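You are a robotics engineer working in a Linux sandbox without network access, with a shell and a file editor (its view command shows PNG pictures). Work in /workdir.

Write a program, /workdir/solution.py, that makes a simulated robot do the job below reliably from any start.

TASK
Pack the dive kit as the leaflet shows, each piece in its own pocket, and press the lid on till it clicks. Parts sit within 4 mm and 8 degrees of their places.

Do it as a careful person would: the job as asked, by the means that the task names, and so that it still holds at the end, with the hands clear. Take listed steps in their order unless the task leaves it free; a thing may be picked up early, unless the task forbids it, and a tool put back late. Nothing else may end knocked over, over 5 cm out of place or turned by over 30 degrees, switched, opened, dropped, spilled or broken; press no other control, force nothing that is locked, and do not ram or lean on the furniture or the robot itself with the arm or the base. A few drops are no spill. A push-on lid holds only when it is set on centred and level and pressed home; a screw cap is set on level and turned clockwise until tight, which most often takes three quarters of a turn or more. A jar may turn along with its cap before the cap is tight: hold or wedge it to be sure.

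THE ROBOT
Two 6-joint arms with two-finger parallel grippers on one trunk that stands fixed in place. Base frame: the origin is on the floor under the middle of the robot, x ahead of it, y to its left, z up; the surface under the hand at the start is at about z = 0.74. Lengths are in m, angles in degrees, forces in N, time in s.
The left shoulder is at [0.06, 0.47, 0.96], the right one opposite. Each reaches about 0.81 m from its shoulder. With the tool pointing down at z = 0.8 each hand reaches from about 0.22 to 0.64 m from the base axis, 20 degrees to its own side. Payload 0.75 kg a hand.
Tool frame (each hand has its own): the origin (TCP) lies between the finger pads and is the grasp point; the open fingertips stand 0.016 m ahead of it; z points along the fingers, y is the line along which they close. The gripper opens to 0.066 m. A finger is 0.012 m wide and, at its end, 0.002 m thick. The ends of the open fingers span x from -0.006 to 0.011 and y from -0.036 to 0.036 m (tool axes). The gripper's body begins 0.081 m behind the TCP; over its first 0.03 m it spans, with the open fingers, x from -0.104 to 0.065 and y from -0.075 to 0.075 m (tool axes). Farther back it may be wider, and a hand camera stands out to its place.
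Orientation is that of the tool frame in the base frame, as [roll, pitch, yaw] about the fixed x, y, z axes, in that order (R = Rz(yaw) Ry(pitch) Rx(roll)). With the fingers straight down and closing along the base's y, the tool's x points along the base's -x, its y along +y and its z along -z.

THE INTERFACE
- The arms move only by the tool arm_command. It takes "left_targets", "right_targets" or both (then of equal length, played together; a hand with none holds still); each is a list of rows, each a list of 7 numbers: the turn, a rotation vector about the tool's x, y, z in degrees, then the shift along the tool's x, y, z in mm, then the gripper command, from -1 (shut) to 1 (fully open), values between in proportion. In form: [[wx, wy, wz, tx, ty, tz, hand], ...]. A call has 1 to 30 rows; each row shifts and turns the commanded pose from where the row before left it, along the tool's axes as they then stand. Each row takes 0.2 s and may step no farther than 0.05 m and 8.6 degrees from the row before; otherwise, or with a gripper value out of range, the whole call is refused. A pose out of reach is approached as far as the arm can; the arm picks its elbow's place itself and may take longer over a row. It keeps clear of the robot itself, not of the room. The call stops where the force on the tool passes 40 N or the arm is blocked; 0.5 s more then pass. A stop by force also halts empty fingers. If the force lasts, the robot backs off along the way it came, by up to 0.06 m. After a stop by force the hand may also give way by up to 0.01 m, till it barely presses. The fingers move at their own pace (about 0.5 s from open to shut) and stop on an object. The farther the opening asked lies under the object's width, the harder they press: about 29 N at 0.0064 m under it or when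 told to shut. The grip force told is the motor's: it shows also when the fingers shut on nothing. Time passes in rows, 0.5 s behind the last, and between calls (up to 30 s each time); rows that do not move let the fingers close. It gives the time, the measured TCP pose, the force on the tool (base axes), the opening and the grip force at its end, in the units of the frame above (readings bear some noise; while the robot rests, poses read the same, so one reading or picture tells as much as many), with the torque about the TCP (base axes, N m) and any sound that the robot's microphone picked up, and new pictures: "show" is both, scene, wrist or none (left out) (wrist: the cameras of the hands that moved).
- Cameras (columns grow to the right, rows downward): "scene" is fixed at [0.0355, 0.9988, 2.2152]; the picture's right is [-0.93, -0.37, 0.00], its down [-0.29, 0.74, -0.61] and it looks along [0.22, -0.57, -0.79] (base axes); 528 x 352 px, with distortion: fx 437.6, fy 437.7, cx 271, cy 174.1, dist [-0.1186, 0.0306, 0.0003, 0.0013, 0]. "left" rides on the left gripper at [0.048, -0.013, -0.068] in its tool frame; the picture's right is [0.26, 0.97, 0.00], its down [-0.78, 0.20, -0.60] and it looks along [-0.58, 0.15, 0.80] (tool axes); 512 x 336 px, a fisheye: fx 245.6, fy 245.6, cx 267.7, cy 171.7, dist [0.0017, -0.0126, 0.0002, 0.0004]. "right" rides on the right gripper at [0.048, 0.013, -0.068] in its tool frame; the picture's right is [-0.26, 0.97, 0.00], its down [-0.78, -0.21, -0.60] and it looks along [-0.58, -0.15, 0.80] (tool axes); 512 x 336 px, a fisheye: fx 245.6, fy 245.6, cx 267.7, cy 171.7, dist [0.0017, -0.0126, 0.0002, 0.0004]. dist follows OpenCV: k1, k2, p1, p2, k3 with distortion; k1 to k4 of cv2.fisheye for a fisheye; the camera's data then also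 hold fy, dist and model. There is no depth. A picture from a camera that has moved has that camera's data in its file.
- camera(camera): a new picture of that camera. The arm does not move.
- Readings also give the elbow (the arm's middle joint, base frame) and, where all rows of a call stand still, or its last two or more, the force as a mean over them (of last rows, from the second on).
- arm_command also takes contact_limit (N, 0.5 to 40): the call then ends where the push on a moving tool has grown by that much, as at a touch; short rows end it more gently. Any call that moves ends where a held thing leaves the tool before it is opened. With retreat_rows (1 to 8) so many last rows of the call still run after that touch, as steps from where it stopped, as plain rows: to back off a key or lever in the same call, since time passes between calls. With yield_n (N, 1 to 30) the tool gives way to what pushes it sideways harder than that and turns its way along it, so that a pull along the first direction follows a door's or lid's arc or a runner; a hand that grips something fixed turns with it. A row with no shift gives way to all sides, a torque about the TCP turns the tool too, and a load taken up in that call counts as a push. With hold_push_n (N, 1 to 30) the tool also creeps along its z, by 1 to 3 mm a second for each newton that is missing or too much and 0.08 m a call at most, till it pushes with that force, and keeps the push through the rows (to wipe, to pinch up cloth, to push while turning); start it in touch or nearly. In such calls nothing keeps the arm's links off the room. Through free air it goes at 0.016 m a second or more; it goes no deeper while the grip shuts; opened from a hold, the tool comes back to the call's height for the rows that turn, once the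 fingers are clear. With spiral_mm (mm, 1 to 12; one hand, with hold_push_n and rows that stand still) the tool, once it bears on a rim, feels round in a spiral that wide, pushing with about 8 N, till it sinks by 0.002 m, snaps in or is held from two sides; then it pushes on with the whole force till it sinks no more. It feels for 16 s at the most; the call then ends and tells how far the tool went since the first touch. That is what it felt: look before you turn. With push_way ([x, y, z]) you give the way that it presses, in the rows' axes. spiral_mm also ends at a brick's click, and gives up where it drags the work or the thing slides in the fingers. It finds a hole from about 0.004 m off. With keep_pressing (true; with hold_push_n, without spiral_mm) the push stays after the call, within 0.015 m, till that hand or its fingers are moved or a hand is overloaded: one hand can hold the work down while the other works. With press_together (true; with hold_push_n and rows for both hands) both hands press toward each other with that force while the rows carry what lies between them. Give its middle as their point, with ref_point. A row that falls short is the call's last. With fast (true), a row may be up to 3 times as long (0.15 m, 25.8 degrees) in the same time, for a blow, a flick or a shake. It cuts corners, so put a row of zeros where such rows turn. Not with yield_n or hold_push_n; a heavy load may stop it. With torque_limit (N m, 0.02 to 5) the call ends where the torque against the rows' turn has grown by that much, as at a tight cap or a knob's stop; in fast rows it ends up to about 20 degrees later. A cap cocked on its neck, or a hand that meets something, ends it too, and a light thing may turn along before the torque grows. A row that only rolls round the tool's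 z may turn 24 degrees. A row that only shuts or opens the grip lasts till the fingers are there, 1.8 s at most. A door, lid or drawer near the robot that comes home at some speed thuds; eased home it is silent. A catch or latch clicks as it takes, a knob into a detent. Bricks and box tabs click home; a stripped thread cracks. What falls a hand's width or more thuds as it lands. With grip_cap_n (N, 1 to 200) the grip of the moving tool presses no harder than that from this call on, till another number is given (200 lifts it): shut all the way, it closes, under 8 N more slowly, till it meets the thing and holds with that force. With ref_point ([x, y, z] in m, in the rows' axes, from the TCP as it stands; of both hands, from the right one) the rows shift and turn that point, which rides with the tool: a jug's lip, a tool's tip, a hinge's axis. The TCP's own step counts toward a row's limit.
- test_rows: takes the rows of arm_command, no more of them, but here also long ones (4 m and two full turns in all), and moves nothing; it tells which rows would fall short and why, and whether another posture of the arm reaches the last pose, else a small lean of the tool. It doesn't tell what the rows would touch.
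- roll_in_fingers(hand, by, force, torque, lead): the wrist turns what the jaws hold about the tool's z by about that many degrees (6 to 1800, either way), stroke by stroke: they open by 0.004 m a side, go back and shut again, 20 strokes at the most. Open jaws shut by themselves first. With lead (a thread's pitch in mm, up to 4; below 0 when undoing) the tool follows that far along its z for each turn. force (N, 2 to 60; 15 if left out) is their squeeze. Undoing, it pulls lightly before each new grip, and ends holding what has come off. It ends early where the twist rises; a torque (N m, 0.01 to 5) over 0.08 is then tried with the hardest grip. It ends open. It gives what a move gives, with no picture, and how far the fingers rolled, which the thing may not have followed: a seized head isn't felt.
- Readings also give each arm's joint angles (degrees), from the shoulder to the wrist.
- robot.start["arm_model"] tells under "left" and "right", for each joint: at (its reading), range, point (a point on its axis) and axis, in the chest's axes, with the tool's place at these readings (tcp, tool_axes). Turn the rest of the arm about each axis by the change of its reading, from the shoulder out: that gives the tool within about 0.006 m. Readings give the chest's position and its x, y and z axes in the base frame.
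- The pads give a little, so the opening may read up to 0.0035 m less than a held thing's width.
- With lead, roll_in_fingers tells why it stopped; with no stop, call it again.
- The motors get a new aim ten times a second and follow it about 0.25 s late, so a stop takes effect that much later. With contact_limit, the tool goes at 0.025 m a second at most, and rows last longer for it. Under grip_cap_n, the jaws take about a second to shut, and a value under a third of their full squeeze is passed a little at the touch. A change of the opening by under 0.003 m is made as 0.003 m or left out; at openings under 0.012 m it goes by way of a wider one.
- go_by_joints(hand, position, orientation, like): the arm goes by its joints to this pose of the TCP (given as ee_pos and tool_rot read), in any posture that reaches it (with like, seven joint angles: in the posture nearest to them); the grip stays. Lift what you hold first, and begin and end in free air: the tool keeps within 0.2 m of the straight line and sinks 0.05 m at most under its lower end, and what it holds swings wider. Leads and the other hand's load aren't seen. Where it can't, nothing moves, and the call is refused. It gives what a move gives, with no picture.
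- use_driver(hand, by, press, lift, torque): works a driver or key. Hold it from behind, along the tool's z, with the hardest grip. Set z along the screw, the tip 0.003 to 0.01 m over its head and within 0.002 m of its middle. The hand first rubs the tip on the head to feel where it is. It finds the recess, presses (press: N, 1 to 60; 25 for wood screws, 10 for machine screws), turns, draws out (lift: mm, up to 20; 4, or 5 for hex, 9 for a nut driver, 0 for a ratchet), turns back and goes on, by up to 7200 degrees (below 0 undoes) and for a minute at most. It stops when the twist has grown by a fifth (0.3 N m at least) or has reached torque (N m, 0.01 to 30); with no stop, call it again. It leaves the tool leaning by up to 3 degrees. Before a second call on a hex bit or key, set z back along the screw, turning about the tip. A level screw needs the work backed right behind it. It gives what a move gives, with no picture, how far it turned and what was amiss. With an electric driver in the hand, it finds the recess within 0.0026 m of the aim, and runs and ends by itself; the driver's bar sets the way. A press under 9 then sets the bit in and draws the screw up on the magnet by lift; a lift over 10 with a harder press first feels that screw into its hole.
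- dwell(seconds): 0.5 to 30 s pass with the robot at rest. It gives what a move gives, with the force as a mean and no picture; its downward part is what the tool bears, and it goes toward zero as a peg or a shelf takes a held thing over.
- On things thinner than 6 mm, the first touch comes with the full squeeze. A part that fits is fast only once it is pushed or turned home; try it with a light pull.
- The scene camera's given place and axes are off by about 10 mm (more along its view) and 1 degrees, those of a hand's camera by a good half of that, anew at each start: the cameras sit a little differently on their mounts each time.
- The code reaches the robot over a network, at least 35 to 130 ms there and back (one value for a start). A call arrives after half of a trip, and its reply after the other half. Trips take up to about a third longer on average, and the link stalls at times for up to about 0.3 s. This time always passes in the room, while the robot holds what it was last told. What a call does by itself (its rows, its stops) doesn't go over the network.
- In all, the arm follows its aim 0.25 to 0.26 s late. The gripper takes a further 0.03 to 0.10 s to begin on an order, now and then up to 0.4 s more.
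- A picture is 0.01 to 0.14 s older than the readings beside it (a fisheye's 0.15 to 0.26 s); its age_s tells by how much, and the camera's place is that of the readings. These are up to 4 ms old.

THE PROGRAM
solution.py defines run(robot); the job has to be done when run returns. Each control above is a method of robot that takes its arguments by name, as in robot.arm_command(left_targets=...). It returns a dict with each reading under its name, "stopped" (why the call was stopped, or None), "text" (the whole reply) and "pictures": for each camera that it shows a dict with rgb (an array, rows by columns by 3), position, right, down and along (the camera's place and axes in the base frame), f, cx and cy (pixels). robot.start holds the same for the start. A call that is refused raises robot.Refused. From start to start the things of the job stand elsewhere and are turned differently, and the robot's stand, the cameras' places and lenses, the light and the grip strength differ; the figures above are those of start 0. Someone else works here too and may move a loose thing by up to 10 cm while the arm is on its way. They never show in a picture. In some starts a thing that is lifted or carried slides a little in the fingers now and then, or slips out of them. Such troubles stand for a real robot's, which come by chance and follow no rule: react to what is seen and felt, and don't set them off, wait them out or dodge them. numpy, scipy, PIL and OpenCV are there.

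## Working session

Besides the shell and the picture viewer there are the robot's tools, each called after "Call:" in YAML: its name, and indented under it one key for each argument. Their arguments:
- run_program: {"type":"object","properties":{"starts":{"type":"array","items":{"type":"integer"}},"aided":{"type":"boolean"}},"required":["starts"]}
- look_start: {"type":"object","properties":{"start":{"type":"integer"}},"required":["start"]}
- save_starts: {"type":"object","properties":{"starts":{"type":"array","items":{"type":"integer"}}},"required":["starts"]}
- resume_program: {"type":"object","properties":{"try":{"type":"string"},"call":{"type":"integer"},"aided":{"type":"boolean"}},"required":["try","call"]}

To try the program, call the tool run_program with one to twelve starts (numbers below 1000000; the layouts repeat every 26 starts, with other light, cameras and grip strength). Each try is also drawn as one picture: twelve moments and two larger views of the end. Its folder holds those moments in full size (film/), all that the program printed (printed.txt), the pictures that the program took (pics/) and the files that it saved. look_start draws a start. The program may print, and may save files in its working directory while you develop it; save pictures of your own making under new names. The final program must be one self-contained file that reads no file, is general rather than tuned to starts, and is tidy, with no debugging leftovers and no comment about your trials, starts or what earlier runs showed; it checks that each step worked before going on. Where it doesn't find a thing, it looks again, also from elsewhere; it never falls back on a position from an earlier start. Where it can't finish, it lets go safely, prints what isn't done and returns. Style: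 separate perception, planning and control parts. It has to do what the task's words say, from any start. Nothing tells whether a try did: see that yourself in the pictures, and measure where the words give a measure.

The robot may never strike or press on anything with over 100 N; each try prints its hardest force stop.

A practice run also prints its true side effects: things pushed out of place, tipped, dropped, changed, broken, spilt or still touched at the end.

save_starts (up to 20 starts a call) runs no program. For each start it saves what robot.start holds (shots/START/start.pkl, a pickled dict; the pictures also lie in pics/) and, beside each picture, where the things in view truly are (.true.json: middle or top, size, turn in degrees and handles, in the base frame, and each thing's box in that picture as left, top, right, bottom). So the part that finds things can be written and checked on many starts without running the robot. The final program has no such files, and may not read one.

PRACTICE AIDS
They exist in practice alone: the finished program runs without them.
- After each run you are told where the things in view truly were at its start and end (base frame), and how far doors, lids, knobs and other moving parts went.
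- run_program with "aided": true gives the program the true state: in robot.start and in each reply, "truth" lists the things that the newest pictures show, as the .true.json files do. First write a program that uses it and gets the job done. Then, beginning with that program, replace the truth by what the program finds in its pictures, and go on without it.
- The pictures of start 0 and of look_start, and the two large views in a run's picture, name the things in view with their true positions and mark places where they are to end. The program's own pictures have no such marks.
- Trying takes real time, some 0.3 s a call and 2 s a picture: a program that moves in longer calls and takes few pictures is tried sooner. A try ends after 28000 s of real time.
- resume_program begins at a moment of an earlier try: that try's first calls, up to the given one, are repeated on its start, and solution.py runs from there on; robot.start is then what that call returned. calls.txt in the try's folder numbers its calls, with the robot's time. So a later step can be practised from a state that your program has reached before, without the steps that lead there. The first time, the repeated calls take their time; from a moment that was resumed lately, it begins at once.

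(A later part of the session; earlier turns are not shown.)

```bash
cd /workdir; wc -l src/*.py; cat dev/build.sh; cat dev/trace.py; cat dev/e14.py; cat dev/ed.py
```

```text
    16 src/00_head.py
   173 src/10_geometry.py
   212 src/20_shapes.py
    57 src/22_gripper.py
   239 src/24_things.py
   286 src/30_vision.py
    94 src/34_calibration.py
   405 src/36_parts.py
   122 src/40_motion.py
   295 src/44_grasping.py
   191 src/60_arm.py
   303 src/64_worker.py
   202 src/70_job.py
  2595 total
#!/bin/bash
# build.sh [extra files]: src + extras -> solution.py
cd /workdir; cat src/*.py "$@" > solution.py; python -m py_compile solution.py


import pickle, time, traceback, functools, sys
np.set_printoptions(suppress=True, precision=1, linewidth=200)
KN={k.name:k for k in KIT+[LID]}
def kind_of(name): return ([k for n,k in KN.items() if n in name]+[None])[0]
class Recorder:
    def __init__(s, robot):
        s.robot=robot; s.start=robot.start; s.Refused=robot.Refused; s.log=[dict(name='start',kw={},reply=robot.start,tag='start')]; s.tag=[]; s.truth=robot.start.get('truth',[]); s.marks=[]; s.t0=time.time(); s.wait=0
    def __getattr__(s, name):
        if name.startswith('__'): raise AttributeError(name)
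        def call(**kw):
            t=time.time()
            try: r=getattr(s.robot,name)(**kw)
            except s.Refused as e: say('REFUSED',name,e); s.log.append(dict(name=name,kw=kw,reply=None,tag='refused')); raise
            s.wait+=time.time()-t
            s.log.append(dict(name=name,kw=kw,reply=dict(r),tag='/'.join(s.tag)))
            if r.get('pictures') and 'truth' in r: s.truth=r['truth']
            if r['stopped']: say('STOPPED',r['stopped'])
            for l in r['text'].split('\n'):
                if l.startswith('heard'): say('HEARD',l)
            return r
        return call
REC=None; JOB=None; GAUGE=np.eye(4); OUT=open('trace.txt','w')
def say(*a):
    print('%4d'%(len(REC.log)-1),*a,file=OUT,flush=True)
def vs(kind,P):
    T=[t for t in REC.truth if kind_of(t['name']) is kind]
    if not T or P is None: return '-'
    P=GAUGE@P; t=min(T,key=lambda t:norm(np.array(t['centre'])*1000-P[:3,3])); e=P[:3,3]-np.array(t['centre'])*1000; tl=angle_between(P[:3,2],Z_AXIS)
    dy=wrap(kind.folds*(heading(P[:3,0])-t['yaw']))/kind.folds if kind.folds<ROUND and t['tilt']<45 else 0
    return 'err%s yaw%.1f tilt%.0f/%d%s'%(e,dy,tl,t['tilt'],' <<<' if norm(e)>3 or abs(dy)>4 or abs(tl-t['tilt'])>5 else '')
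def loc(P): return carry(inverse(JOB.bench.frame),P[:3,3]).round(0).astype(int)
def hook(owner,name,after=None,before=None):
    f=owner[name] if isinstance(owner,dict) else getattr(owner,name)
    def g(*a,**k):
        REC.tag.append(name); t=time.time(); w=REC.wait
        try:
            if before: before(*a,**k)
            r=f(*a,**k)
        finally: REC.tag.pop()
        if after: after(r,time.time()-t-(REC.wait-w),*a,**k)
        return r
    if isinstance(owner,dict): owner[name]=g
    else: setattr(owner,name,g)
def snapshot(label):
    w=JOB.worker; b=w.bench
    REC.marks.append(dict(call=len(REC.log)-1,label=label,frame=b.frame,case=b.case,leaflet=(b.leaflet[0] is LEAFLET,b.leaflet[1]),parts=[(p.kind.name,p.pose.copy(),p.packed,p.quality) for p in b.parts],
        packed=[b.parts.index(p) if p in b.parts else None for p in JOB.packed],active=w.active and w.active.side,gauge=GAUGE,hold=w.hold and (b.parts.index(w.hold.part),w.hold.grasp,w.hold.width,w.hold.origin),
        arms={a.side:dict(mount=a.mount,offsets=a.kinematics.offsets,stand=a.kinematics.stand,flange=a.kinematics.flange,command=a.command.copy(),trim=a.trim.copy(),grip=a.grip) for a in w.arms}))
def ready(r,dt,w):
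    global GAUGE
    red=[t for t in REC.start.get('truth',[]) if t['name']=='red filter']
    if red: GAUGE=pose(np.array(red[0]['centre'])*1000+[10,240,14],(0,0,-90))@inverse(w.bench.case)
    say('ready %.0fs'%dt,[len(a.sightings) for a in w.arms],'case',w.bench.case[:3,3],'gauge',twist_between(w.bench.case,GAUGE@w.bench.case),[a.kinematics.offsets for a in w.arms]); snapshot('ready')
def searched(r,dt,b,views,*a,**k):
    new=[p for p in b.parts if not hasattr(p,'told')]
    if new or dt>1: say('search %.0fs'%dt,len(views),'views',k,'missing',[k.name for k in b.missing()])
    for p in new:
        p.told=True; REC_truth=REC.truth
        if len(views)>8: REC.truth=list({(t['name'],tuple(t['centre'])):t for l in REC.log for t in (l['reply'] or {}).get('truth',[])}.values())
        say('   found',p.kind.name,'%.2f'%p.quality,loc(p.pose),vs(p.kind,p.pose)); REC.truth=REC_truth
    snapshot('search')
def install():
    hook(Worker,'get_ready',ready); hook(Worker,'survey'); hook(Worker,'inspect'); hook(Worker,'sight_case'); hook(Worker,'put_down'); hook(Worker,'let_go'); hook(Worker,'recover',lambda r,dt,w,s:say('recovered; holding',bool(w.hold)))
    hook(Worker,'steady',before=lambda w,p,k:say('  STEADY',k.arm.side,'tilt%.0f'%angle_between((p.pose@k.tool)[:3,2],-Z_AXIS))); hook(Bench,'lean',lambda r,dt,b,p,s:say('  lean',r,vs(p.kind,p.pose)))
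    hook(Worker,'put_back',before=lambda w:say('PUT BACK'))
    hook(globals(),'find_case',lambda r,dt,v:say('find_case q%.2f %.1fs'%(r.quality,dt),r.pose[:3,3]))
    hook(Bench,'find_leaflet',lambda r,dt,b,v:say('leaflet',r,loc(b.leaflet[1]),'%.0f'%heading((inverse(b.frame)@b.leaflet[1])[:3,0])))
    hook(Bench,'search',searched); hook(Bench,'forget',lambda r,dt,b,p:say('FORGET',p.kind.name,loc(p.pose),vs(p.kind,p.pose)))
    hook(Bench,'remeasure',lambda r,dt,b,p,v:(say('  seen',r,'%.2f %.0fs'%(p.quality,dt),loc(p.pose),vs(p.kind,p.pose)),snapshot('seen')))
    hook(Bench,'confirm',lambda r,dt,b,p,v:say('  confirm',r,vs(p.kind,p.pose)))
    hook(Bench,'fit_at_seat',lambda r,dt,b,p,seat,v:say('  seat',p.kind.name,len(v),'q%.2f shown%.2f'%(r.quality,r.shown),'off',(r.pose-b.case@seat)[:3,3],vs(p.kind,r.pose)))
    hook(Bench,'settle_doubt',lambda r,dt,b,p,seat,v:say('  doubt ->',p.packed,'%.0fs'%dt,vs(p.kind,p.pose)))
    hook(Arm,'feel_for_opening',lambda r,dt,a:say('    spiral',' | '.join(l for l in REC.log[-2]['reply']['text'].split('\n') if 'spiral' in l or 'felt' in l or 'touch' in l or 'sank' in l)))
    hook(Job,'fit',lambda r,dt,j,k,s:say('  done' if r else '  FAILED','cpu %.0fs clock %.0f real %.0f'%(dt,[l for l in REC.log if l['reply']][-1]['reply']['clock'],time.time()-REC.t0)),lambda j,k,s:(say('==',k.name),snapshot('fit '+k.name)))
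    hook(Job,'check_kit',before=lambda j:(say('== check'),snapshot('check')))
    hook(Worker,'pick',before=lambda w,p,k:say('  pick',k.arm.side,'w%.0f tilt%.0f margin%.0f'%(k.width,angle_between((p.pose@k.tool)[:3,2],-Z_AXIS),k.arm.kinematics.margin(k.arm.kinematics.joints(p.pose@k.tool))),'tip',carry(k.tool,TIP),'SKEW %d'%k.skew if k.skew else ''))
    def inhand(r,dt,shape,view,tool,grasp,earlier):
        h=JOB.worker.hold; say('    hand q%.2f shown%.2f'%(r[0].quality,r[0].shown),'SLID' if r[1] else '','w%.1f'%(h.arm.opening-h.width),twist_between(inverse(grasp),inverse(tool)@r[0].pose),vs(h.part.kind,r[0].pose)); snapshot('hand')
    hook(globals(),'fit_in_hand',inhand)
    hook(globals(),'fit_in_pinch',lambda r,dt,p,v,t,s:say('    pinch turned',twist_between(p.pose,r),'opening %.1f'%JOB.worker.active.opening,vs(p.kind,r)))
    hook(Worker,'bring_over',before=lambda w,t:say('  to',loc(t),'tilt%.0f/%.0f'%(angle_between(t[:3,2],Z_AXIS),angle_between((t@w.hold.grasp)[:3,2],-Z_AXIS))))
    hook(Worker,'insert',lambda r,dt,w,g,v,o,p:say('    insert',r,o))
    hook(Worker,'press_lid',lambda r,dt,w,a,l:say('    press',r))
    hook(Arm,'lower',lambda r,dt,a,t,f,step,beyond,l:beyond and say('    lower left %.1f'%r,a.error(t,f)))
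_run=run; _Job=Job; _print=print
def print(*a,**k):
    if 'file' not in k: say('PRINT',*a)
    _print(*a,**k)
def run(robot):
    global REC
    REC=Recorder(robot); init=Job.__init__
    def newinit(s,r):
        global JOB
        init(s,r); JOB=s
        if 'RESUME' in globals(): RESUME(s)
    Job.__init__=newinit; install()
    try: _run(REC)
    except Exception: say(traceback.format_exc()); _print('CRASH',traceback.format_exc()[-300:])
    finally: pickle.dump((REC.log,REC.marks),open('log.pkl','wb'))


VAR=dict(drop=4,settle=False)
_rp=release_poses
def release_poses(kind,seat):
    P,c=_rp(kind,seat); return (raised(P,VAR['drop']),c) if kind.lead else (P,c)
def insert(self, goal, view, offset, patient=True):
    arm, kind = self.hold.arm, self.hold.part.kind
    goal = self.bench.refit_case([view]) @ pose(offset) @ inverse(self.bench.case) @ goal
    tool, focus = self.aim(goal)
    rim = FOAM_TOP - kind.shape.bottom(goal) - kind.lead
    inward = unit((arm.kinematics.shoulder - goal[:3, 3]) * (1, 1, 0))
    arm.clicks = 0
    arm.lower(raised(tool, rim + 4), focus, 6, 0, 0.4)
    for shift in (0.0, 0.7):
        aimed = pose(shift * inward) @ tool
        arm.settle(raised(aimed, rim + 2.5), focus, 0.3, 0.9, tries=14)
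        left = arm.lower(aimed, focus, 4, 1, 0.0)
        on_rim = left > 3.2 and abs(left - rim) < 4
        if not on_rim: break
    if on_rim:
        arm.feel_for_opening()
        left = arm.lower(tool, focus, 4, 1, 0.0)
        if norm(arm.error(tool, focus)[:2]) > 4: return False
    if left > 3.2: return False
    if VAR['settle'] or left < -2: arm.settle(raised(tool, max(left,0)), TIP, 0.5, 2.0, tries=4)
    VAR['note']='left %.1f shift %.1f spiral %d tooltilt %.0f err %s'%(left,shift,on_rim,angle_between(tool[:3,2],-Z_AXIS),arm.error(tool,TIP)[:3])
    self.hold.part.pose = raised(goal,-VAR['drop'])
    return True
Worker.insert=insert
def RESUME(job):
    job.seats=job.seats[-2:]; job.packed=[None]*2; w=job.worker
    def run():
        views = w.get_ready(); job.bench.find_leaflet(views); job.survey(280.0, views)
        for trial in range(12):
            i=trial%2; kind,seat=job.seats[i]; part=job.packed[i]
            VAR.update([dict(drop=4,settle=False),dict(drop=4,settle=True),dict(drop=6,settle=False)][trial%3])
            try:
                if part:
                    part.packed=False; tr=job.transfer(part,seat); part.pose=pose(0.5*job.bench.lean(part,seat))@job.bench.case@seat
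                    pk=tr.first_grasp(part.pose,to_goal=False); w.pick(part,pk); w.hold.square=False; job.deliver(tr)
            except Setback as s: w.recover(s)
            part=job.packed[i]=job.fit(kind,seat)
            if part:
                job.check_seat(part,seat,[]); t=min((t for t in REC.truth if 'screw' in t['name']),key=lambda t:norm(np.array(t['centre'])*1000-(GAUGE@part.pose)[:3,3]))
                snapshot('trial'); say('TRIAL',VAR,'TILT',t['tilt'],'lean %.1f'%norm(job.bench.lean(part,seat)))
    job.run=run
def sub(f,a,b):
    f='/workdir/src/'+f if '/' not in f else f
    s=open(f).read(); assert s.count(a)==1,(f,a,s.count(a)); open(f,'w').write(s.replace(a,b))
def between(f,a,z,b):
    """replace from the start of a up to (not including) z"""
    f='/workdir/src/'+f if '/' not in f else f
    s=open(f).read(); assert s.count(a)==1,(f,a,s.count(a)); i=s.index(a); j=s.index(z,i+1) if z else len(s); open(f,'w').write(s[:i]+b+s[j:])
```

```bash
cd /workdir; cat src/00_head.py src/10_geometry.py src/20_shapes.py src/22_gripper.py
```

```text
"""Pack the dive kit as the leaflet shows and press the lid on.

Lengths are in mm and angles in degrees; a pose is a 4 x 4 matrix. The file has
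five parts: geometry, models of the things, perception, planning and control,
followed by the job itself.
"""
import copy
import itertools
from dataclasses import dataclass, replace
from functools import cached_property

import cv2
import numpy as np
from scipy.optimize import least_squares
from scipy.spatial import ConvexHull
from scipy.spatial.transform import Rotation


# ======================================================================
# Geometry
# ======================================================================

X_AXIS, Y_AXIS, Z_AXIS = np.eye(3)


def norm(v):
    return np.linalg.norm(v, axis=-1)


def unit(v):
    return v / (norm(v)[..., None] + 1e-12)


def dot(a, b):
    return (a * b).sum(-1)


def ramp(x, low, high):
    """0 at low, 1 at high and constant beyond."""
    return np.clip((x - low) / (high - low), 0.0, 1.0)


def wrap(angle):
    return (angle + 180.0) % 360.0 - 180.0


def pose(position=(0, 0, 0), turn=(0, 0, 0)):
    """Poses from positions and rotation vectors; both may be stacked."""
    position, turn = np.asarray(position, float), np.asarray(turn, float)
    stack = np.broadcast_shapes(position.shape, turn.shape)[:-1]
    rotation = Rotation.from_rotvec(turn.reshape(-1, 3), degrees=True).as_matrix()
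    result = np.zeros(stack + (4, 4))
    result[..., :3, :3] = rotation.reshape(turn.shape[:-1] + (3, 3))
    result[..., :3, 3] = position
    result[..., 3, 3] = 1.0
    return result


def about(axis, angle):
    return pose(turn=np.multiply.outer(np.asarray(angle, float), axis))


def frame(x_axis, y_axis, position=(0, 0, 0)):
    result = pose(position)
    result[:3, :3] = np.column_stack([x_axis, y_axis, np.cross(x_axis, y_axis)])
    return result


def inverse(T):
    result = np.array(T)
    result[..., :3, :3] = np.swapaxes(T[..., :3, :3], -1, -2)
    result[..., :3, 3] = -np.einsum('...ji,...j->...i', T[..., :3, :3], T[..., :3, 3])
    return result


def carry(T, points):
    """Points given in the frame T (or in each of a stack of frames), seen from outside."""
    moved = np.asarray(points, float) @ np.swapaxes(T[..., :3, :3], -1, -2)
    return moved + (T[:3, 3] if T.ndim == 2 else T[..., None, :3, 3])


def nudge(T, twist):
    """Shift by twist[:3] and turn about the pose's own origin by twist[3:], in outer axes."""
    twist = np.asarray(twist, float)
    result = pose(turn=twist[..., 3:]) @ T
    result[..., :3, 3] = T[..., :3, 3] + twist[..., :3]
    return result


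def raised(T, height):
    return pose(np.multiply.outer(height, Z_AXIS)) @ T


def twist_between(start, end):
    """The twist that nudges start to end."""
    turn = end[..., :3, :3] @ np.swapaxes(start[..., :3, :3], -1, -2)
    vector = Rotation.from_matrix(turn.reshape(-1, 3, 3)).as_rotvec(degrees=True)
    return np.concatenate([end[..., :3, 3] - start[..., :3, 3],
                           vector.reshape(turn.shape[:-2] + (3,))], -1)


def gap(a, b):
    """Distance and angle between two poses."""
    twist = twist_between(a, b)
    return norm(twist[..., :3]), norm(twist[..., 3:])


def angle_between(a, b):
    return np.degrees(np.arccos(np.clip(dot(unit(a), unit(b)), -1.0, 1.0)))


def heading(v):
    return np.degrees(np.arctan2(v[..., 1], v[..., 0]))


def spread(*sigmas, axes=np.eye(4)):
    """Information matrix of a twist whose errors along and about some axes are independent."""
    turn = np.kron(np.eye(2), axes[:3, :3])
    return turn / np.square(sigmas) @ turn.T


class Kinematics:
    """One arm: the ideal chain that the readings follow, and its calibrated true counterpart."""

    ELBOW = np.array([59.55, 0.0, 300.0])
    FOREARM, HAND = 300.0, 200.0
    LOWEST = np.array([-170.0, -60.0, 17.0, -125.0, 7.0, -170.0])
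    HIGHEST = np.array([170.0, 70.4, 165.0, 125.0, 106.0, 170.0])

    def __init__(self, side):
        self.sign = 1.0 if side == 'right' else -1.0
        self.shoulder = np.array([60.0, -470.0 * self.sign, 960.0])
        self.axes = np.array([self.sign * Z_AXIS, Y_AXIS, Y_AXIS,
                              self.sign * Z_AXIS, Y_AXIS, self.sign * Z_AXIS])
        self.links = pose([self.shoulder, (0, 0, 0), self.ELBOW,
                           (0, 0, self.FOREARM), (0, 0, 0), (0, 0, 0)])
        self.offsets = np.zeros(6)
        self.stand = np.eye(4)
        self.flange = np.eye(4)

    def chain(self, joints):
        """Ideal frames of the six joints and of the tool."""
        frames, current = [], np.eye(4)
        for index, (link, axis) in enumerate(zip(self.links, self.axes)):
            current = current @ link @ about(axis, joints[..., index])
            frames.append(current)
        return frames + [current @ pose((0, 0, self.HAND))]

    def ideal_tool(self, joints):
        return self.chain(joints)[-1]

    def ideal_joints(self, tool):
        """Elbow-up, wrist-down solution; NaN where the wrist is out of reach."""
        wrist = tool[..., :3, 3] - self.HAND * tool[..., :3, 2] - self.shoulder
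        upper, crook = norm(self.ELBOW), np.arctan2(self.ELBOW[0], self.ELBOW[2])
        cosine = (dot(wrist, wrist) - upper ** 2 - self.FOREARM ** 2) / (2 * upper * self.FOREARM)
        bend = np.arccos(np.where(np.abs(cosine) <= 1.0, cosine, np.nan))
        waist = np.arctan2(wrist[..., 1], wrist[..., 0])
        lift = (np.arctan2(norm(wrist[..., :2]), wrist[..., 2])
                - np.arctan2(self.FOREARM * np.sin(bend), upper + self.FOREARM * np.cos(bend)))
        pitch = lift + bend
        out = np.stack([np.cos(waist), np.sin(waist), 0 * waist], -1)
        cos, sin = np.cos(pitch)[..., None], np.sin(pitch)[..., None]
        forearm = np.stack([cos * out - sin * Z_AXIS, np.cross(Z_AXIS, out),
                            sin * out + cos * Z_AXIS], -2)
        hand = forearm @ tool[..., :3, :3]
        return np.degrees(np.stack([
            self.sign * waist, lift - crook, bend + crook,
            self.sign * np.arctan2(hand[..., 1, 2], hand[..., 0, 2]),
            np.arccos(np.clip(hand[..., 2, 2], -1.0, 1.0)),
            self.sign * np.arctan2(hand[..., 2, 1], -hand[..., 2, 0])], -1))

    def tool(self, joints):
        return self.stand @ self.ideal_tool(joints + self.offsets) @ self.flange

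    def joints(self, tool):
        return self.ideal_joints(inverse(self.stand) @ tool @ inverse(self.flange)) - self.offsets

    def jacobian(self, joints):
        """Twist of the tool for one degree of each joint."""
        frames = self.chain(joints + self.offsets)
        axes = np.array([T[:3, :3] @ axis for T, axis in zip(frames, self.axes)])
        levers = frames[-1][:3, 3] - np.array([T[:3, 3] for T in frames[:-1]])
        return np.vstack([np.radians(np.cross(axes, levers)).T, axes.T])

    def margin(self, joints):
        """Degrees left to the nearest joint limit; negative where out of reach."""
        room = np.minimum(joints - self.LOWEST, self.HIGHEST - joints).min(-1)
        return np.nan_to_num(room, nan=-99.0)


# ======================================================================
# Models: shapes
# ======================================================================

ANY, DARK, DIM, CLEAR, WHITE, SILVER, YELLOW, GREEN, BLUE, RED, PURPLE, ORANGE = range(12)
SAMPLE_STEP = 2.5


class Columns:
    """A record of arrays of equal length, whose rows can be chosen and joined."""

    @classmethod
    def join(cls, pieces):
        return cls(*map(np.concatenate, zip(*(vars(piece).values() for piece in pieces))))

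    def __getitem__(self, chosen):
        return type(self)(*(values[chosen] for values in vars(self).values()))


@dataclass
class Edges(Columns):
    """Points along a shape's edges, with the normals of the two faces that meet there."""
    point: np.ndarray
    tangent: np.ndarray
    left: np.ndarray
    right: np.ndarray
    inward: np.ndarray      # towards the tone of a painted edge; zero for the edge of a solid
    radius: np.ndarray
    tone: np.ndarray
    crisp: np.ndarray       # whether the edge also shows between two visible faces
    floor: np.ndarray       # a pocket's floor edge: its mouth as x, y, half sizes and height
    owner: np.ndarray       # index of the edge's solid in its shape; -1 for a painted edge

    @staticmethod
    def along(start, end, left, right, tone, radius=0.0, inward=(0, 0, 0), crisp=False,
              floor=(0, 0, 0, 0, 0), step=SAMPLE_STEP):
        length = norm(end - start)
        count = int(length / step + 0.5) or int(length > 0.3 * step)
        share = (np.arange(count) + 0.5) / max(count, 1)
        shared = (unit(end - start), left, right, inward, radius, tone, crisp, floor, -1)
        return Edges(start + share[:, None] * (end - start),
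                     *(np.repeat(np.array([value]), count, 0) for value in shared))


class Solid:
    """A convex body: the hull of some corners, grown all round by a radius."""

    def __init__(self, corners, tone=ANY, radius=0.0):
        self.corners, self.tone, self.radius = np.array(corners, float), tone, radius
        self.hull = ConvexHull(self.corners)
        planes = self.hull.equations
        planes = planes[np.unique(planes.round(5) + 0.0, axis=0, return_index=True)[1]]
        self.normals, self.offsets = planes[:, :3], radius - planes[:, 3]
        self.low, self.high = self.corners.min(0) - radius, self.corners.max(0) + radius
        self.extent = norm(self.corners).max() + radius

    def edges(self, step=SAMPLE_STEP):
        normals, pieces = self.hull.equations[:, :3], []
        for face, neighbours in enumerate(self.hull.neighbors):
            for opposite, other in enumerate(neighbours):
                fold = angle_between(normals[face], normals[other])
                if other > face and fold > 1.0:
                    start, end = self.corners[np.delete(self.hull.simplices[face], opposite)]
                    pieces.append(Edges.along(
                        start, end, normals[face], normals[other], self.tone, self.radius,
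                        crisp=fold > 50 and self.radius < 1.3, step=step))
        return Edges.join(pieces)

    def blocks(self, eye, points, margin):
        """Whether the sight lines from eye to the points pass through the body grown by margin."""
        room = self.offsets + margin - self.normals @ eye
        rate = (points - eye) @ self.normals.T
        crossing = room / np.where(np.abs(rate) < 1e-9, 1e-9, rate)
        enter = np.where(rate < 0, crossing, 0.0).max(-1)
        leave = np.where(rate >= 0, crossing, 1.0).min(-1)
        return np.maximum(enter, 0.0) < np.minimum(leave, 1.0)

    def distance(self, points):
        """A lower bound of the distance from the body, negative inside."""
        return (points @ self.normals.T - self.offsets).max(-1)


def rectangle(width, depth, x=0.0, y=0.0, corner=0.0):
    """Outline, anticlockwise, optionally with round corners."""
    arc = np.radians(np.linspace(0, 90, 5) if corner else [45.0])
    outline = []
    for quarter, (sx, sy) in enumerate([(1, 1), (-1, 1), (-1, -1), (1, -1)]):
        turn = arc + quarter * np.pi / 2
        centre = (x + sx * (width / 2 - corner), y + sy * (depth / 2 - corner))
        outline.append(centre + corner * np.column_stack([np.cos(turn), np.sin(turn)]))
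    return np.vstack(outline)


def circle(diameter, x=0.0, y=0.0, sides=24):
    turn = np.arange(sides) * 2 * np.pi / sides
    return (x, y) + diameter / 2 * np.column_stack([np.cos(turn), np.sin(turn)])


def at_height(outline, z):
    return np.column_stack([outline, np.full(len(outline), float(z))])


def prism(outline, bottom, top, tone=ANY, radius=0.0):
    return Solid(np.vstack([at_height(outline, bottom + radius),
                            at_height(outline, top - radius)]), tone, radius)


def box(width, depth, bottom, top, tone=ANY, radius=0.0, x=0.0, y=0.0):
    return prism(rectangle(width - 2 * radius, depth - 2 * radius, x, y),
                 bottom, top, tone, radius)


def cylinder(diameter, bottom, top, tone=ANY, radius=0.0, x=0.0, y=0.0, sides=24):
    return prism(circle(diameter - 2 * radius, x, y, sides), bottom, top, tone, radius)


def painted(outline, z, tone, face=np.eye(4), outside=False, floor=(0, 0, 0, 0, 0),
            step=SAMPLE_STEP):
    """Border of a patch at height z of the frame face; the tone lies inside or outside it."""
    corners, normal = carry(face, at_height(outline, z)), face[:3, 2]
    side = -1.0 if outside else 1.0
    return Edges.join([
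        Edges.along(start, end, normal, normal, tone, floor=floor, step=step,
                    inward=side * unit(np.cross(normal, end - start)))
        for start, end in zip(corners, np.roll(corners, -1, 0))])


@dataclass
class Contour(Columns):
    """The edges of a shape that show from one side, in the shape's frame."""
    point: np.ndarray
    tangent: np.ndarray
    outward: np.ndarray     # across the edge and the sight line, away from the tone
    tone: np.ndarray
    certain: np.ndarray     # outlines and painted edges, as opposed to mere creases


class Shape:
    """Convex solids with painted patches."""

    def __init__(self, solids, patches=(), step=SAMPLE_STEP):
        self.solids = solids
        pieces = [solid.edges(step) for solid in solids]
        for index, piece in enumerate(pieces):
            piece.owner[:] = index
        self.edges = Edges.join(pieces + list(patches))
        self.low = np.min([solid.low for solid in solids], 0)
        self.high = np.max([solid.high for solid in solids], 0)
        self.size = self.high - self.low
        self.extent = max(solid.extent for solid in solids)

    @cached_property
    def balls(self):
        """Centres and radii of balls along the edges, which stand for the shape in collision checks."""
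        centres = [np.vstack([solid.corners, solid.edges(12).point]) for solid in self.solids]
        radii = [np.full(len(some), solid.radius) for some, solid in zip(centres, self.solids)]
        return np.vstack(centres), np.concatenate(radii)

    @cached_property
    def patched(self):
        """Whether each of the two faces at each edge bears a painted patch."""
        edges = self.edges
        normals = np.unique(edges.left[edges.inward.any(1)], axis=0)
        return (np.stack([edges.left, edges.right]) @ normals.T > 0.99).any(-1)

    def blocks(self, eye, points, margin):
        return np.any([solid.blocks(eye, points, margin)
                       for solid in self.solids if solid.tone != CLEAR], 0)

    def distance(self, points):
        return np.min([solid.distance(points) for solid in self.solids], 0)

    def bottom(self, placed):
        """Height of the lowest point at a pose or a stack of poses."""
        return np.min([carry(placed, solid.corners)[..., 2].min(-1) - solid.radius
                       for solid in self.solids], 0)

    def contour(self, eye, up=Z_AXIS):
        """What shows from eye. Faces of white bodies that do not look up lie in shade."""
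        edges = self.edges
        sight, faces = unit(eye - edges.point), np.stack([edges.left, edges.right])
        facing = dot(faces, sight)
        shaded = (faces @ up < 0.5) & (facing > 0) & (self.solids[0].tone == WHITE)
        murky = (shaded & self.patched).any(0)
        paint = edges.inward.any(1)
        outline = ~paint & (facing[0] * facing[1] <= 0)
        brim = ~outline & edges.crisp & (shaded[0] != shaded[1])
        front = (facing.min(0) > 0.15 + 0.2 * murky) & (paint | edges.crisp)
        middle = unit(edges.left + edges.right)
        away = np.select([paint[:, None], brim[:, None]], [-edges.inward, (faces * shaded[..., None]).sum(0)], middle)
        tone = np.where(outline & shaded.any(0), SILVER, edges.tone)
        edges, sight, middle, away, tone, outline, paint, brim, murky = (
            values[outline | brim | front]
            for values in (edges, sight, middle, away, tone, outline, paint, brim, murky))
        across = unit(np.cross(edges.tangent, sight))
        outward = across * np.sign(dot(across, away))[:, None]
        point = edges.point + edges.radius[:, None] * np.where(outline[:, None], outward, middle)
        covered = np.zeros(len(point), bool)
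        for index, solid in enumerate(self.solids):
            foreign = (edges.owner != index) & (solid.tone != CLEAR)
            covered |= foreign & solid.blocks(eye, point + outline[:, None] * 0.5 * outward, -0.15)
            alike = foreign & outline & (edges.tone == solid.tone)
            if alike.any():
                outline &= ~(alike & solid.blocks(eye, point + outward - 200 * sight, 0.0))
        sunk = edges.floor[:, 2] > 0
        if sunk.any():
            mouth, start = edges.floor[sunk], point[sunk]
            top = start + sight[sunk] * ((mouth[:, 4] - start[:, 2]) / sight[sunk, 2])[:, None]
            covered[sunk] = (np.abs(top[:, :2] - mouth[:, :2]) > mouth[:, 2:4] - 1.5).any(1)
        return Contour(point, edges.tangent, outward, tone, (outline & ~murky) | paint | brim)[~covered]


# ======================================================================
# Models: the gripper (tool frame)
# ======================================================================

FULL_OPENING = 66.0
TIP = np.array([2.3, 0.0, 16.0])        # midway between the fingertips


def finger_section(z, outer_z=None):
    """Corners of the finger on the +y side, shut, where its inner face is at height z."""
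    corners = []
    for level, start, slope in ((z, -0.15, 0.084), (z if outer_z is None else outer_z, 0.75, 0.412)):
        back = TIP[2] - level
        corners += [(x, start + slope * back, level) for x in (-2.7 - 0.32 * back, 7.35 + 0.22 * back)]
    return corners


def both_fingers(corners, opening):
    return [(np.array(corners) + (0, opening / 2, 0)) * (1, side, 1) for side in (1, -1)]


def fingertips(opening):
    """The straight ends of the fingers, whose outlines tell where the camera sits."""
    wedge = finger_section(TIP[2]) + finger_section(-32.0)
    shape = Shape([Solid(corners, DARK) for corners in both_fingers(wedge, opening)], step=1.2)
    shape.edges.crisp[:] = False
    shape.edges = shape.edges[shape.edges.point[:, 2] > -14]
    return shape


def whole_fingers(opening):
    """All of the fingers that the hand's camera can see."""
    wedge = finger_section(TIP[2]) + finger_section(-90.0, -37.0)
    ring = [(x, y, z) for x, z in circle(21, 17, -49.5, sides=12) for y in (18, 25.5)]
    root = [(x, y, z) for x in (-25, 18.5) for y, z in ((12, -54), (27, -51), (6, -85), (26, -85))]
    return Shape([Solid(corners) for piece in (wedge, ring, root)
                  for corners in both_fingers(piece, opening)], step=20)


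def gripper_balls(opening):
    """Centres and radii of balls that stand for the hand in collision checks."""
    balls = []
    for z in (16, 12, 7, 1, -6, -15, -25, -37):
        corners = np.array(finger_section(z))
        if z < 5:
            corners = np.vstack([corners, (corners[::2] + corners[1::2]) / 2])
        balls += [(*point, 0.05 * (TIP[2] - z)) for point in np.vstack(both_fingers(corners, opening))]
    roots = [(17, 22, -50), (-16, 19, -55), (0, 19, -68)]
    balls += [(*point, 17) for point in np.vstack(both_fingers(roots, opening))]
    balls += [(x, y, -85, 20) for x in (-12, 12) for y in (-64, -32, 0, 32, 64)]
    balls += [(x, y, z, 20) for x, z in ((-50, -100), (-90, -107), (-100, -122)) for y in (-14, 14)]
    balls += [(50, y, -84, 19) for y in (-13, 13)]
    balls += [(0, 0, z, 42) for z in (-125, -165, -205)]
    balls = np.array(balls, float)
    return balls[:, :3], balls[:, 3]
```

```bash
cd /workdir; cat src/24_things.py
```

```text
# ======================================================================
# Models: the case and the kit
# ======================================================================

TABLE_TOP = 740.0
BOARD_TOP = 748.0

# The case's frame lies on the foam: x to the right as in the leaflet, y away from the robot.
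FOAM_TOP = 788.0
FOAM = rectangle(269.2, 179.6)


@dataclass(frozen=True)
class Pocket:
    x: float
    y: float
    width: float
    length: float
    depth: float
    round: bool = False

    def holds(self, points):
        """Whether points, in the case's frame, lie over the pocket."""
        return (np.abs(points[..., :2] - (self.x, self.y)) < (self.width / 2 + 1, self.length / 2 + 1)).all(-1)

    def edges(self):
        if self.round:
            return [painted(circle(self.width, self.x, self.y), 0, DARK, outside=True, step=3)]
        outline = rectangle(self.width, self.length, self.x, self.y)
        mouth = (self.x, self.y, self.width / 2, self.length / 2, 0)
        rim = painted(outline, 0, DARK, outside=True, step=4)
        floor = painted(outline, -self.depth, DARK, outside=True, floor=mouth, step=6)
        return [rim, floor] if self.width > 20 else [rim]


POCKETS = {
    'housing': [Pocket(-88, 50, 82.7, 60.8, 22)],
    'camera': [Pocket(-4, 50, 67.7, 48.7, 14)],
    'charger': [Pocket(64, 50, 51.6, 45.6, 14)],
    'light': [Pocket(88, -14, 41.5, 41.5, 16, True)],
    'buckle': [Pocket(x, -66, 41.6, 27.7, 11) for x in (30, 90)],
    'float': [Pocket(-68, -66, 111.7, 30.1, 15)],
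    'red filter': [Pocket(-115, -14, 11.4, 53.5, 28)],
    'purple filter': [Pocket(-87, -14, 11.4, 53.5, 28)],
    'orange filter': [Pocket(-59, -14, 11.4, 53.5, 28)],
    'screw': [Pocket(118, y, 11, 11, 27, True) for y in (68, 30)],
    'battery': [Pocket(x, -14, 12.5, 33.5, 19) for x in (-22, 6, 34)],
}


CASE = Shape([box(286, 196, BOARD_TOP - FOAM_TOP, 0)])
CASE.edges = Edges.join([painted(FOAM, 0, DARK, step=6)] + [
    edges for pockets in POCKETS.values() for pocket in pockets for edges in pocket.edges()])

# The fixture that the case sits in and the furniture around it, in the case's frame.
TABLE = box(3000, 3000, -500, TABLE_TOP - FOAM_TOP)
BOARD = box(880, 330, TABLE_TOP - FOAM_TOP, BOARD_TOP - FOAM_TOP, x=50, y=-18)
CRADLE = box(304, 214, BOARD_TOP - FOAM_TOP, -24)
RACK = box(210, 70, BOARD_TOP - FOAM_TOP, -24, x=293, y=-10)
SCREW_BLOCK = box(80, 34, BOARD_TOP - FOAM_TOP, -18, x=435, y=-74)
SIDE_WALL = box(400, 3000, -500, 1000, x=870)
SLOTS = ([Pocket(x, -10, 13, 55, 12) for x in (210, 240, 270)]
         + [Pocket(x, -10, 14, 35, 12) for x in (315, 345, 375)])
TABLE_SPAN = np.array([(-470.0, -215.0), (660.0, 360.0)])

# The room that the robot keeps about its own trunk, in the base frame.
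TRUNK = box(300, 3000, 0, 2000)

# The leaflet's stand, from the middle of its foot, and the room left for it until it is found.
LEAFLET = Shape([Solid([(x, y, z) for x in (-210, 210) for y, z in ((-2.8, 0), (150, 265), (195, 0))])])
LEAFLET.edges = painted(rectangle(420, 300, 0, 150), 0, WHITE, pose((0, 0, 5), (60, 0, 0)), step=10)
LEAFLET_ROOM = Solid([(x, y, z) for x in (-260, 330)
                      for y, z in ((135, -48), (285, 220), (520, 220), (520, -48))])


@dataclass(frozen=True)
class Grip:
    """A block of a part whose two faces across an axis the fingers may take."""
    low: tuple
    high: tuple
    axis: int
    cost: float = 0.0
    room: float = 1.5       # the least distance of the open fingers from the rest of the part

    @property
    def middle(self):
        return np.mean([self.low, self.high], 0)

    @property
    def width(self):
        return self.high[self.axis] - self.low[self.axis]


UPRIGHT, UPSIDE_DOWN = np.eye(4), about(X_AXIS, 180)
ON_SIDE = [about(X_AXIS, 90), about(X_AXIS, -90)]
ON_END = [about(Y_AXIS, 90), about(Y_AXIS, -90)]
ROUND = 24
LENS_GRIP_COST = 9.0


@dataclass(eq=False)
class Kind:
    """A kind of part. Its frame lies in its middle, with z up as it sits in its pocket."""
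    name: str
    tone: int
    shape: Shape
    grips: list
    folds: int              # it looks the same after this fraction of a turn about its z
    rests: list             # ways to lie on a flat top, the usual ones first
    usual_rests: int = 1
    turn: float = 0.0       # about z, from the case's frame to the packed part's
    lead: float = 0.0       # length of a thin end that enters the pocket ahead of the snug part
    probes: tuple = (12,)   # heights over a top at which it tells best from the shadows there
    flips: tuple = ()       # turns after which only its markings tell the difference
    contacts: float = 0.0   # length of a row of gold contacts along the middle of its underside
    weight: float = 0.0     # in N, where it is enough to bend the arm

    @property
    def twins(self):
        return about(Z_AXIS, np.arange(self.folds) * 360 / self.folds)

    def nearest_up(self, placed, usual=False):
        """Of the part's axes that point up in some rest, or some usual one, the steepest at a pose."""
        rests = self.rests[:self.usual_rests] if usual else self.rests
        ups = np.array([rest[2, :3] for rest in rests]) @ np.swapaxes(self.twins[:, :3, :3], 1, 2)
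        ups = ups.reshape(-1, 3) @ placed[:3, :3].T
        return ups[ups[:, 2].argmax()]


def housing():
    latch = painted(rectangle(21.8, 21.4, 0, -5.4), 40.2, DARK, frame(-Y_AXIS, Z_AXIS))
    ring = painted(circle(23.4, 15.2), 19.7, DARK, outside=True)
    shape = Shape([box(80.4, 58.3, -20, 11, SILVER, 5.7), box(33.5, 33.5, 6, 19.7, DARK, 4.2, 15.2)],
                  [ring, latch])
    grips = [Grip((-37, -29, -17), (37, 29, 9), 1), Grip((-37, -26, -20), (-6, 26, 11), 2, 2),
             Grip((-1.5, -7, 11), (31.9, 7, 17.4), 0, LENS_GRIP_COST, -0.5)]
    return Kind('housing', SILVER, shape, grips, 1, [UPRIGHT, *ON_END, *ON_SIDE, UPSIDE_DOWN],
                probes=(36, 20))


def action_camera():
    rings = [painted(circle(23.4, 15, -4.1), 15.8, DARK, outside=True),
             painted(circle(18.4, 15, -4.1), 15.8, DARK)]
    shape = Shape([box(65.7, 45.7, -15.5, 9.6, DARK, 3.5), box(26.7, 26.7, 7, 15.8, DARK, 2.2, 15, -4.1)],
                  rings)
    grips = [Grip((-31, -23, -14), (31, 23, 8), 1), Grip((-31, -21, -15.5), (-3, 21, 9.5), 2, 2),
             Grip((1.7, -8, 9.4), (28.3, 2, 15), 0, LENS_GRIP_COST, -0.7)]
    return Kind('camera', DARK, shape, grips, 1, [UPRIGHT, *ON_END, *ON_SIDE, UPSIDE_DOWN], probes=(20,))


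def charger():
    slots = [painted(rectangle(33.6, 11.6, 0, y), 14, DARK) for y in (9, -9)]
    grips = [Grip((-23, -22, -12), (23, 22, 12), 1), Grip((-25, -20, -12), (25, 20, 12), 0)]
    return Kind('charger', WHITE, Shape([box(50, 44, -14, 14, WHITE, 4.1)], slots), grips, 2,
                [UPRIGHT, ON_SIDE[0], ON_END[0], UPSIDE_DOWN], probes=(22,), flips=(UPSIDE_DOWN,))


def dive_light():
    shape = Shape([cylinder(39.6, -15, 14.3, GREEN, 1.5, sides=32)],
                  [painted(circle(32.4, sides=32), 15, GREEN, outside=True)])
    return Kind('light', GREEN, shape, [Grip((-4, -20, -14), (4, 20, 13.5), 1)], ROUND,
                [UPRIGHT, ON_SIDE[0], UPSIDE_DOWN], flips=(UPSIDE_DOWN,))


def buckle():
    prongs = [box(15.2, 2.9, -1.5, 12.6, BLUE, 0.8, 0, y) for y in (-6.35, 0, 6.35)]
    grips = [Grip((-7.5, -7.8, -1), (7.5, 7.8, 12.6), 1), Grip((-7.6, -7.8, -1), (7.6, 7.8, 12.6), 0, 0.5),
             Grip((-19, -13, -13), (19, 13, -0.5), 1), Grip((-20, -12, -13), (20, 12, -0.5), 0)]
    return Kind('buckle', BLUE, Shape([box(39.6, 25.6, -13, -0.4, BLUE, 1.9), *prongs]), grips, 2,
                [UPRIGHT, ON_SIDE[0], ON_END[0], UPSIDE_DOWN])


def dive_float():
    bands = Edges.join([painted(rectangle(4.5, 14, x), 14, DARK, about(X_AXIS, roll))
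                        for x in (-30, 30) for roll in range(0, 360, 90)])
    shape = Shape([box(109.5, 27.5, -14, 14, YELLOW, 6.6)], [bands[np.abs(bands.tangent[:, 0]) < 0.5]])
    return Kind('float', YELLOW, shape, [Grip((-50, -14, -11), (50, 14, 11), 1)], 2, [UPRIGHT])


def colour_filter(name, tone):
    grips = [Grip((-25, -5, -21), (25, 5, 21), 1), Grip((-26, -5, -21), (26, 5, 21), 0, 1)]
    return Kind(name, tone, Shape([box(51.5, 9.7, -22, 22, tone, 2.1)]), grips, 2,
                [UPRIGHT, ON_SIDE[0], ON_END[0]], turn=90)


def knob_screw():
    shape = Shape([cylinder(25.2, 9.8, 22.5, DARK, 2.3), cylinder(9.5, -6, 10.3, DARK, 0.3, sides=16),
                   cylinder(4.5, -22, -5.5, ANY, 0.3, sides=12)], step=2)
    return Kind('screw', DARK, shape, [Grip((-5, -12.5, 9.8), (5, 12.5, 22.5), 1)], ROUND,
                [ON_SIDE[0], UPSIDE_DOWN, about(X_AXIS, 72)], usual_rests=3, lead=16)


def battery():
    labels = [painted(rectangle(26.6, 19.4, 0, -3.9), 5.45, DARK, frame(way * X_AXIS, Z_AXIS))
              for way in (1, -1)]
    grips = [Grip((-15.5, -5.5, -16.5), (15.5, 5.5, 16.5), 1),
             Grip((-16, -5.5, -16.5), (16, 5.5, 16.5), 0, 1)]
    return Kind('battery', WHITE, Shape([box(31.8, 10.9, -17, 16.9, WHITE, 1.2)], labels), grips, 2,
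                [UPRIGHT, ON_SIDE[0], ON_END[0], UPSIDE_DOWN], usual_rests=2, turn=90, probes=(12, 30),
                flips=(*ON_END, UPSIDE_DOWN), contacts=10)


LID_PLATE = 7.5                 # the top of the lid's plate, in the lid's frame
LID_SEAT = pose((0, 0, 25))     # the lid as it lies on the case, before it is pressed home


def clear_lid():
    handle = [box(95.3, 15.6, 20, 31, DARK, 2.3)] + [box(11.6, 15.6, 3, 22, DARK, 2.3, x) for x in (-42, 42)]
    gasket = ([box(250, 1.8, -30.5, -25.2, DIM, 0.85, 0, y) for y in (98, -98)]
              + [box(1.8, 160, -30.5, -25.2, DIM, 0.85, x) for x in (143, -143)])
    shape = Shape([*handle, *gasket, box(286, 196, -31, LID_PLATE, CLEAR)])
    edges = shape.edges
    edges.crisp[:] = False
    sparse = np.arange(len(edges.point)) % 3 == 0
    shape.edges = edges[((edges.tone == DARK) & (edges.point[:, 2] > 8)) | ((edges.tone == DIM) & sparse)]
    return Kind('lid', DARK, shape, [Grip((-28, -7.8, 20), (28, 7.8, 31), 1)], 2, [UPRIGHT],
                probes=(58,), weight=4.5)


# The kit in the leaflet's order.
KIT = [housing(), action_camera(), charger(), dive_light(), buckle(), dive_float(),
       colour_filter('red filter', RED), colour_filter('purple filter', PURPLE),
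       colour_filter('orange filter', ORANGE), battery(), knob_screw()]
LID = clear_lid()


def seat_in(pocket, kind):
    """The pose of a packed part in the case's frame."""
    return pose((pocket.x, pocket.y, -pocket.depth - kind.shape.low[2]), (0, 0, kind.turn))


@dataclass(eq=False)
class Part:
    kind: Kind
    pose: np.ndarray
    packed: bool = False
    quality: float = 1.0    # of the last fit to a picture
```

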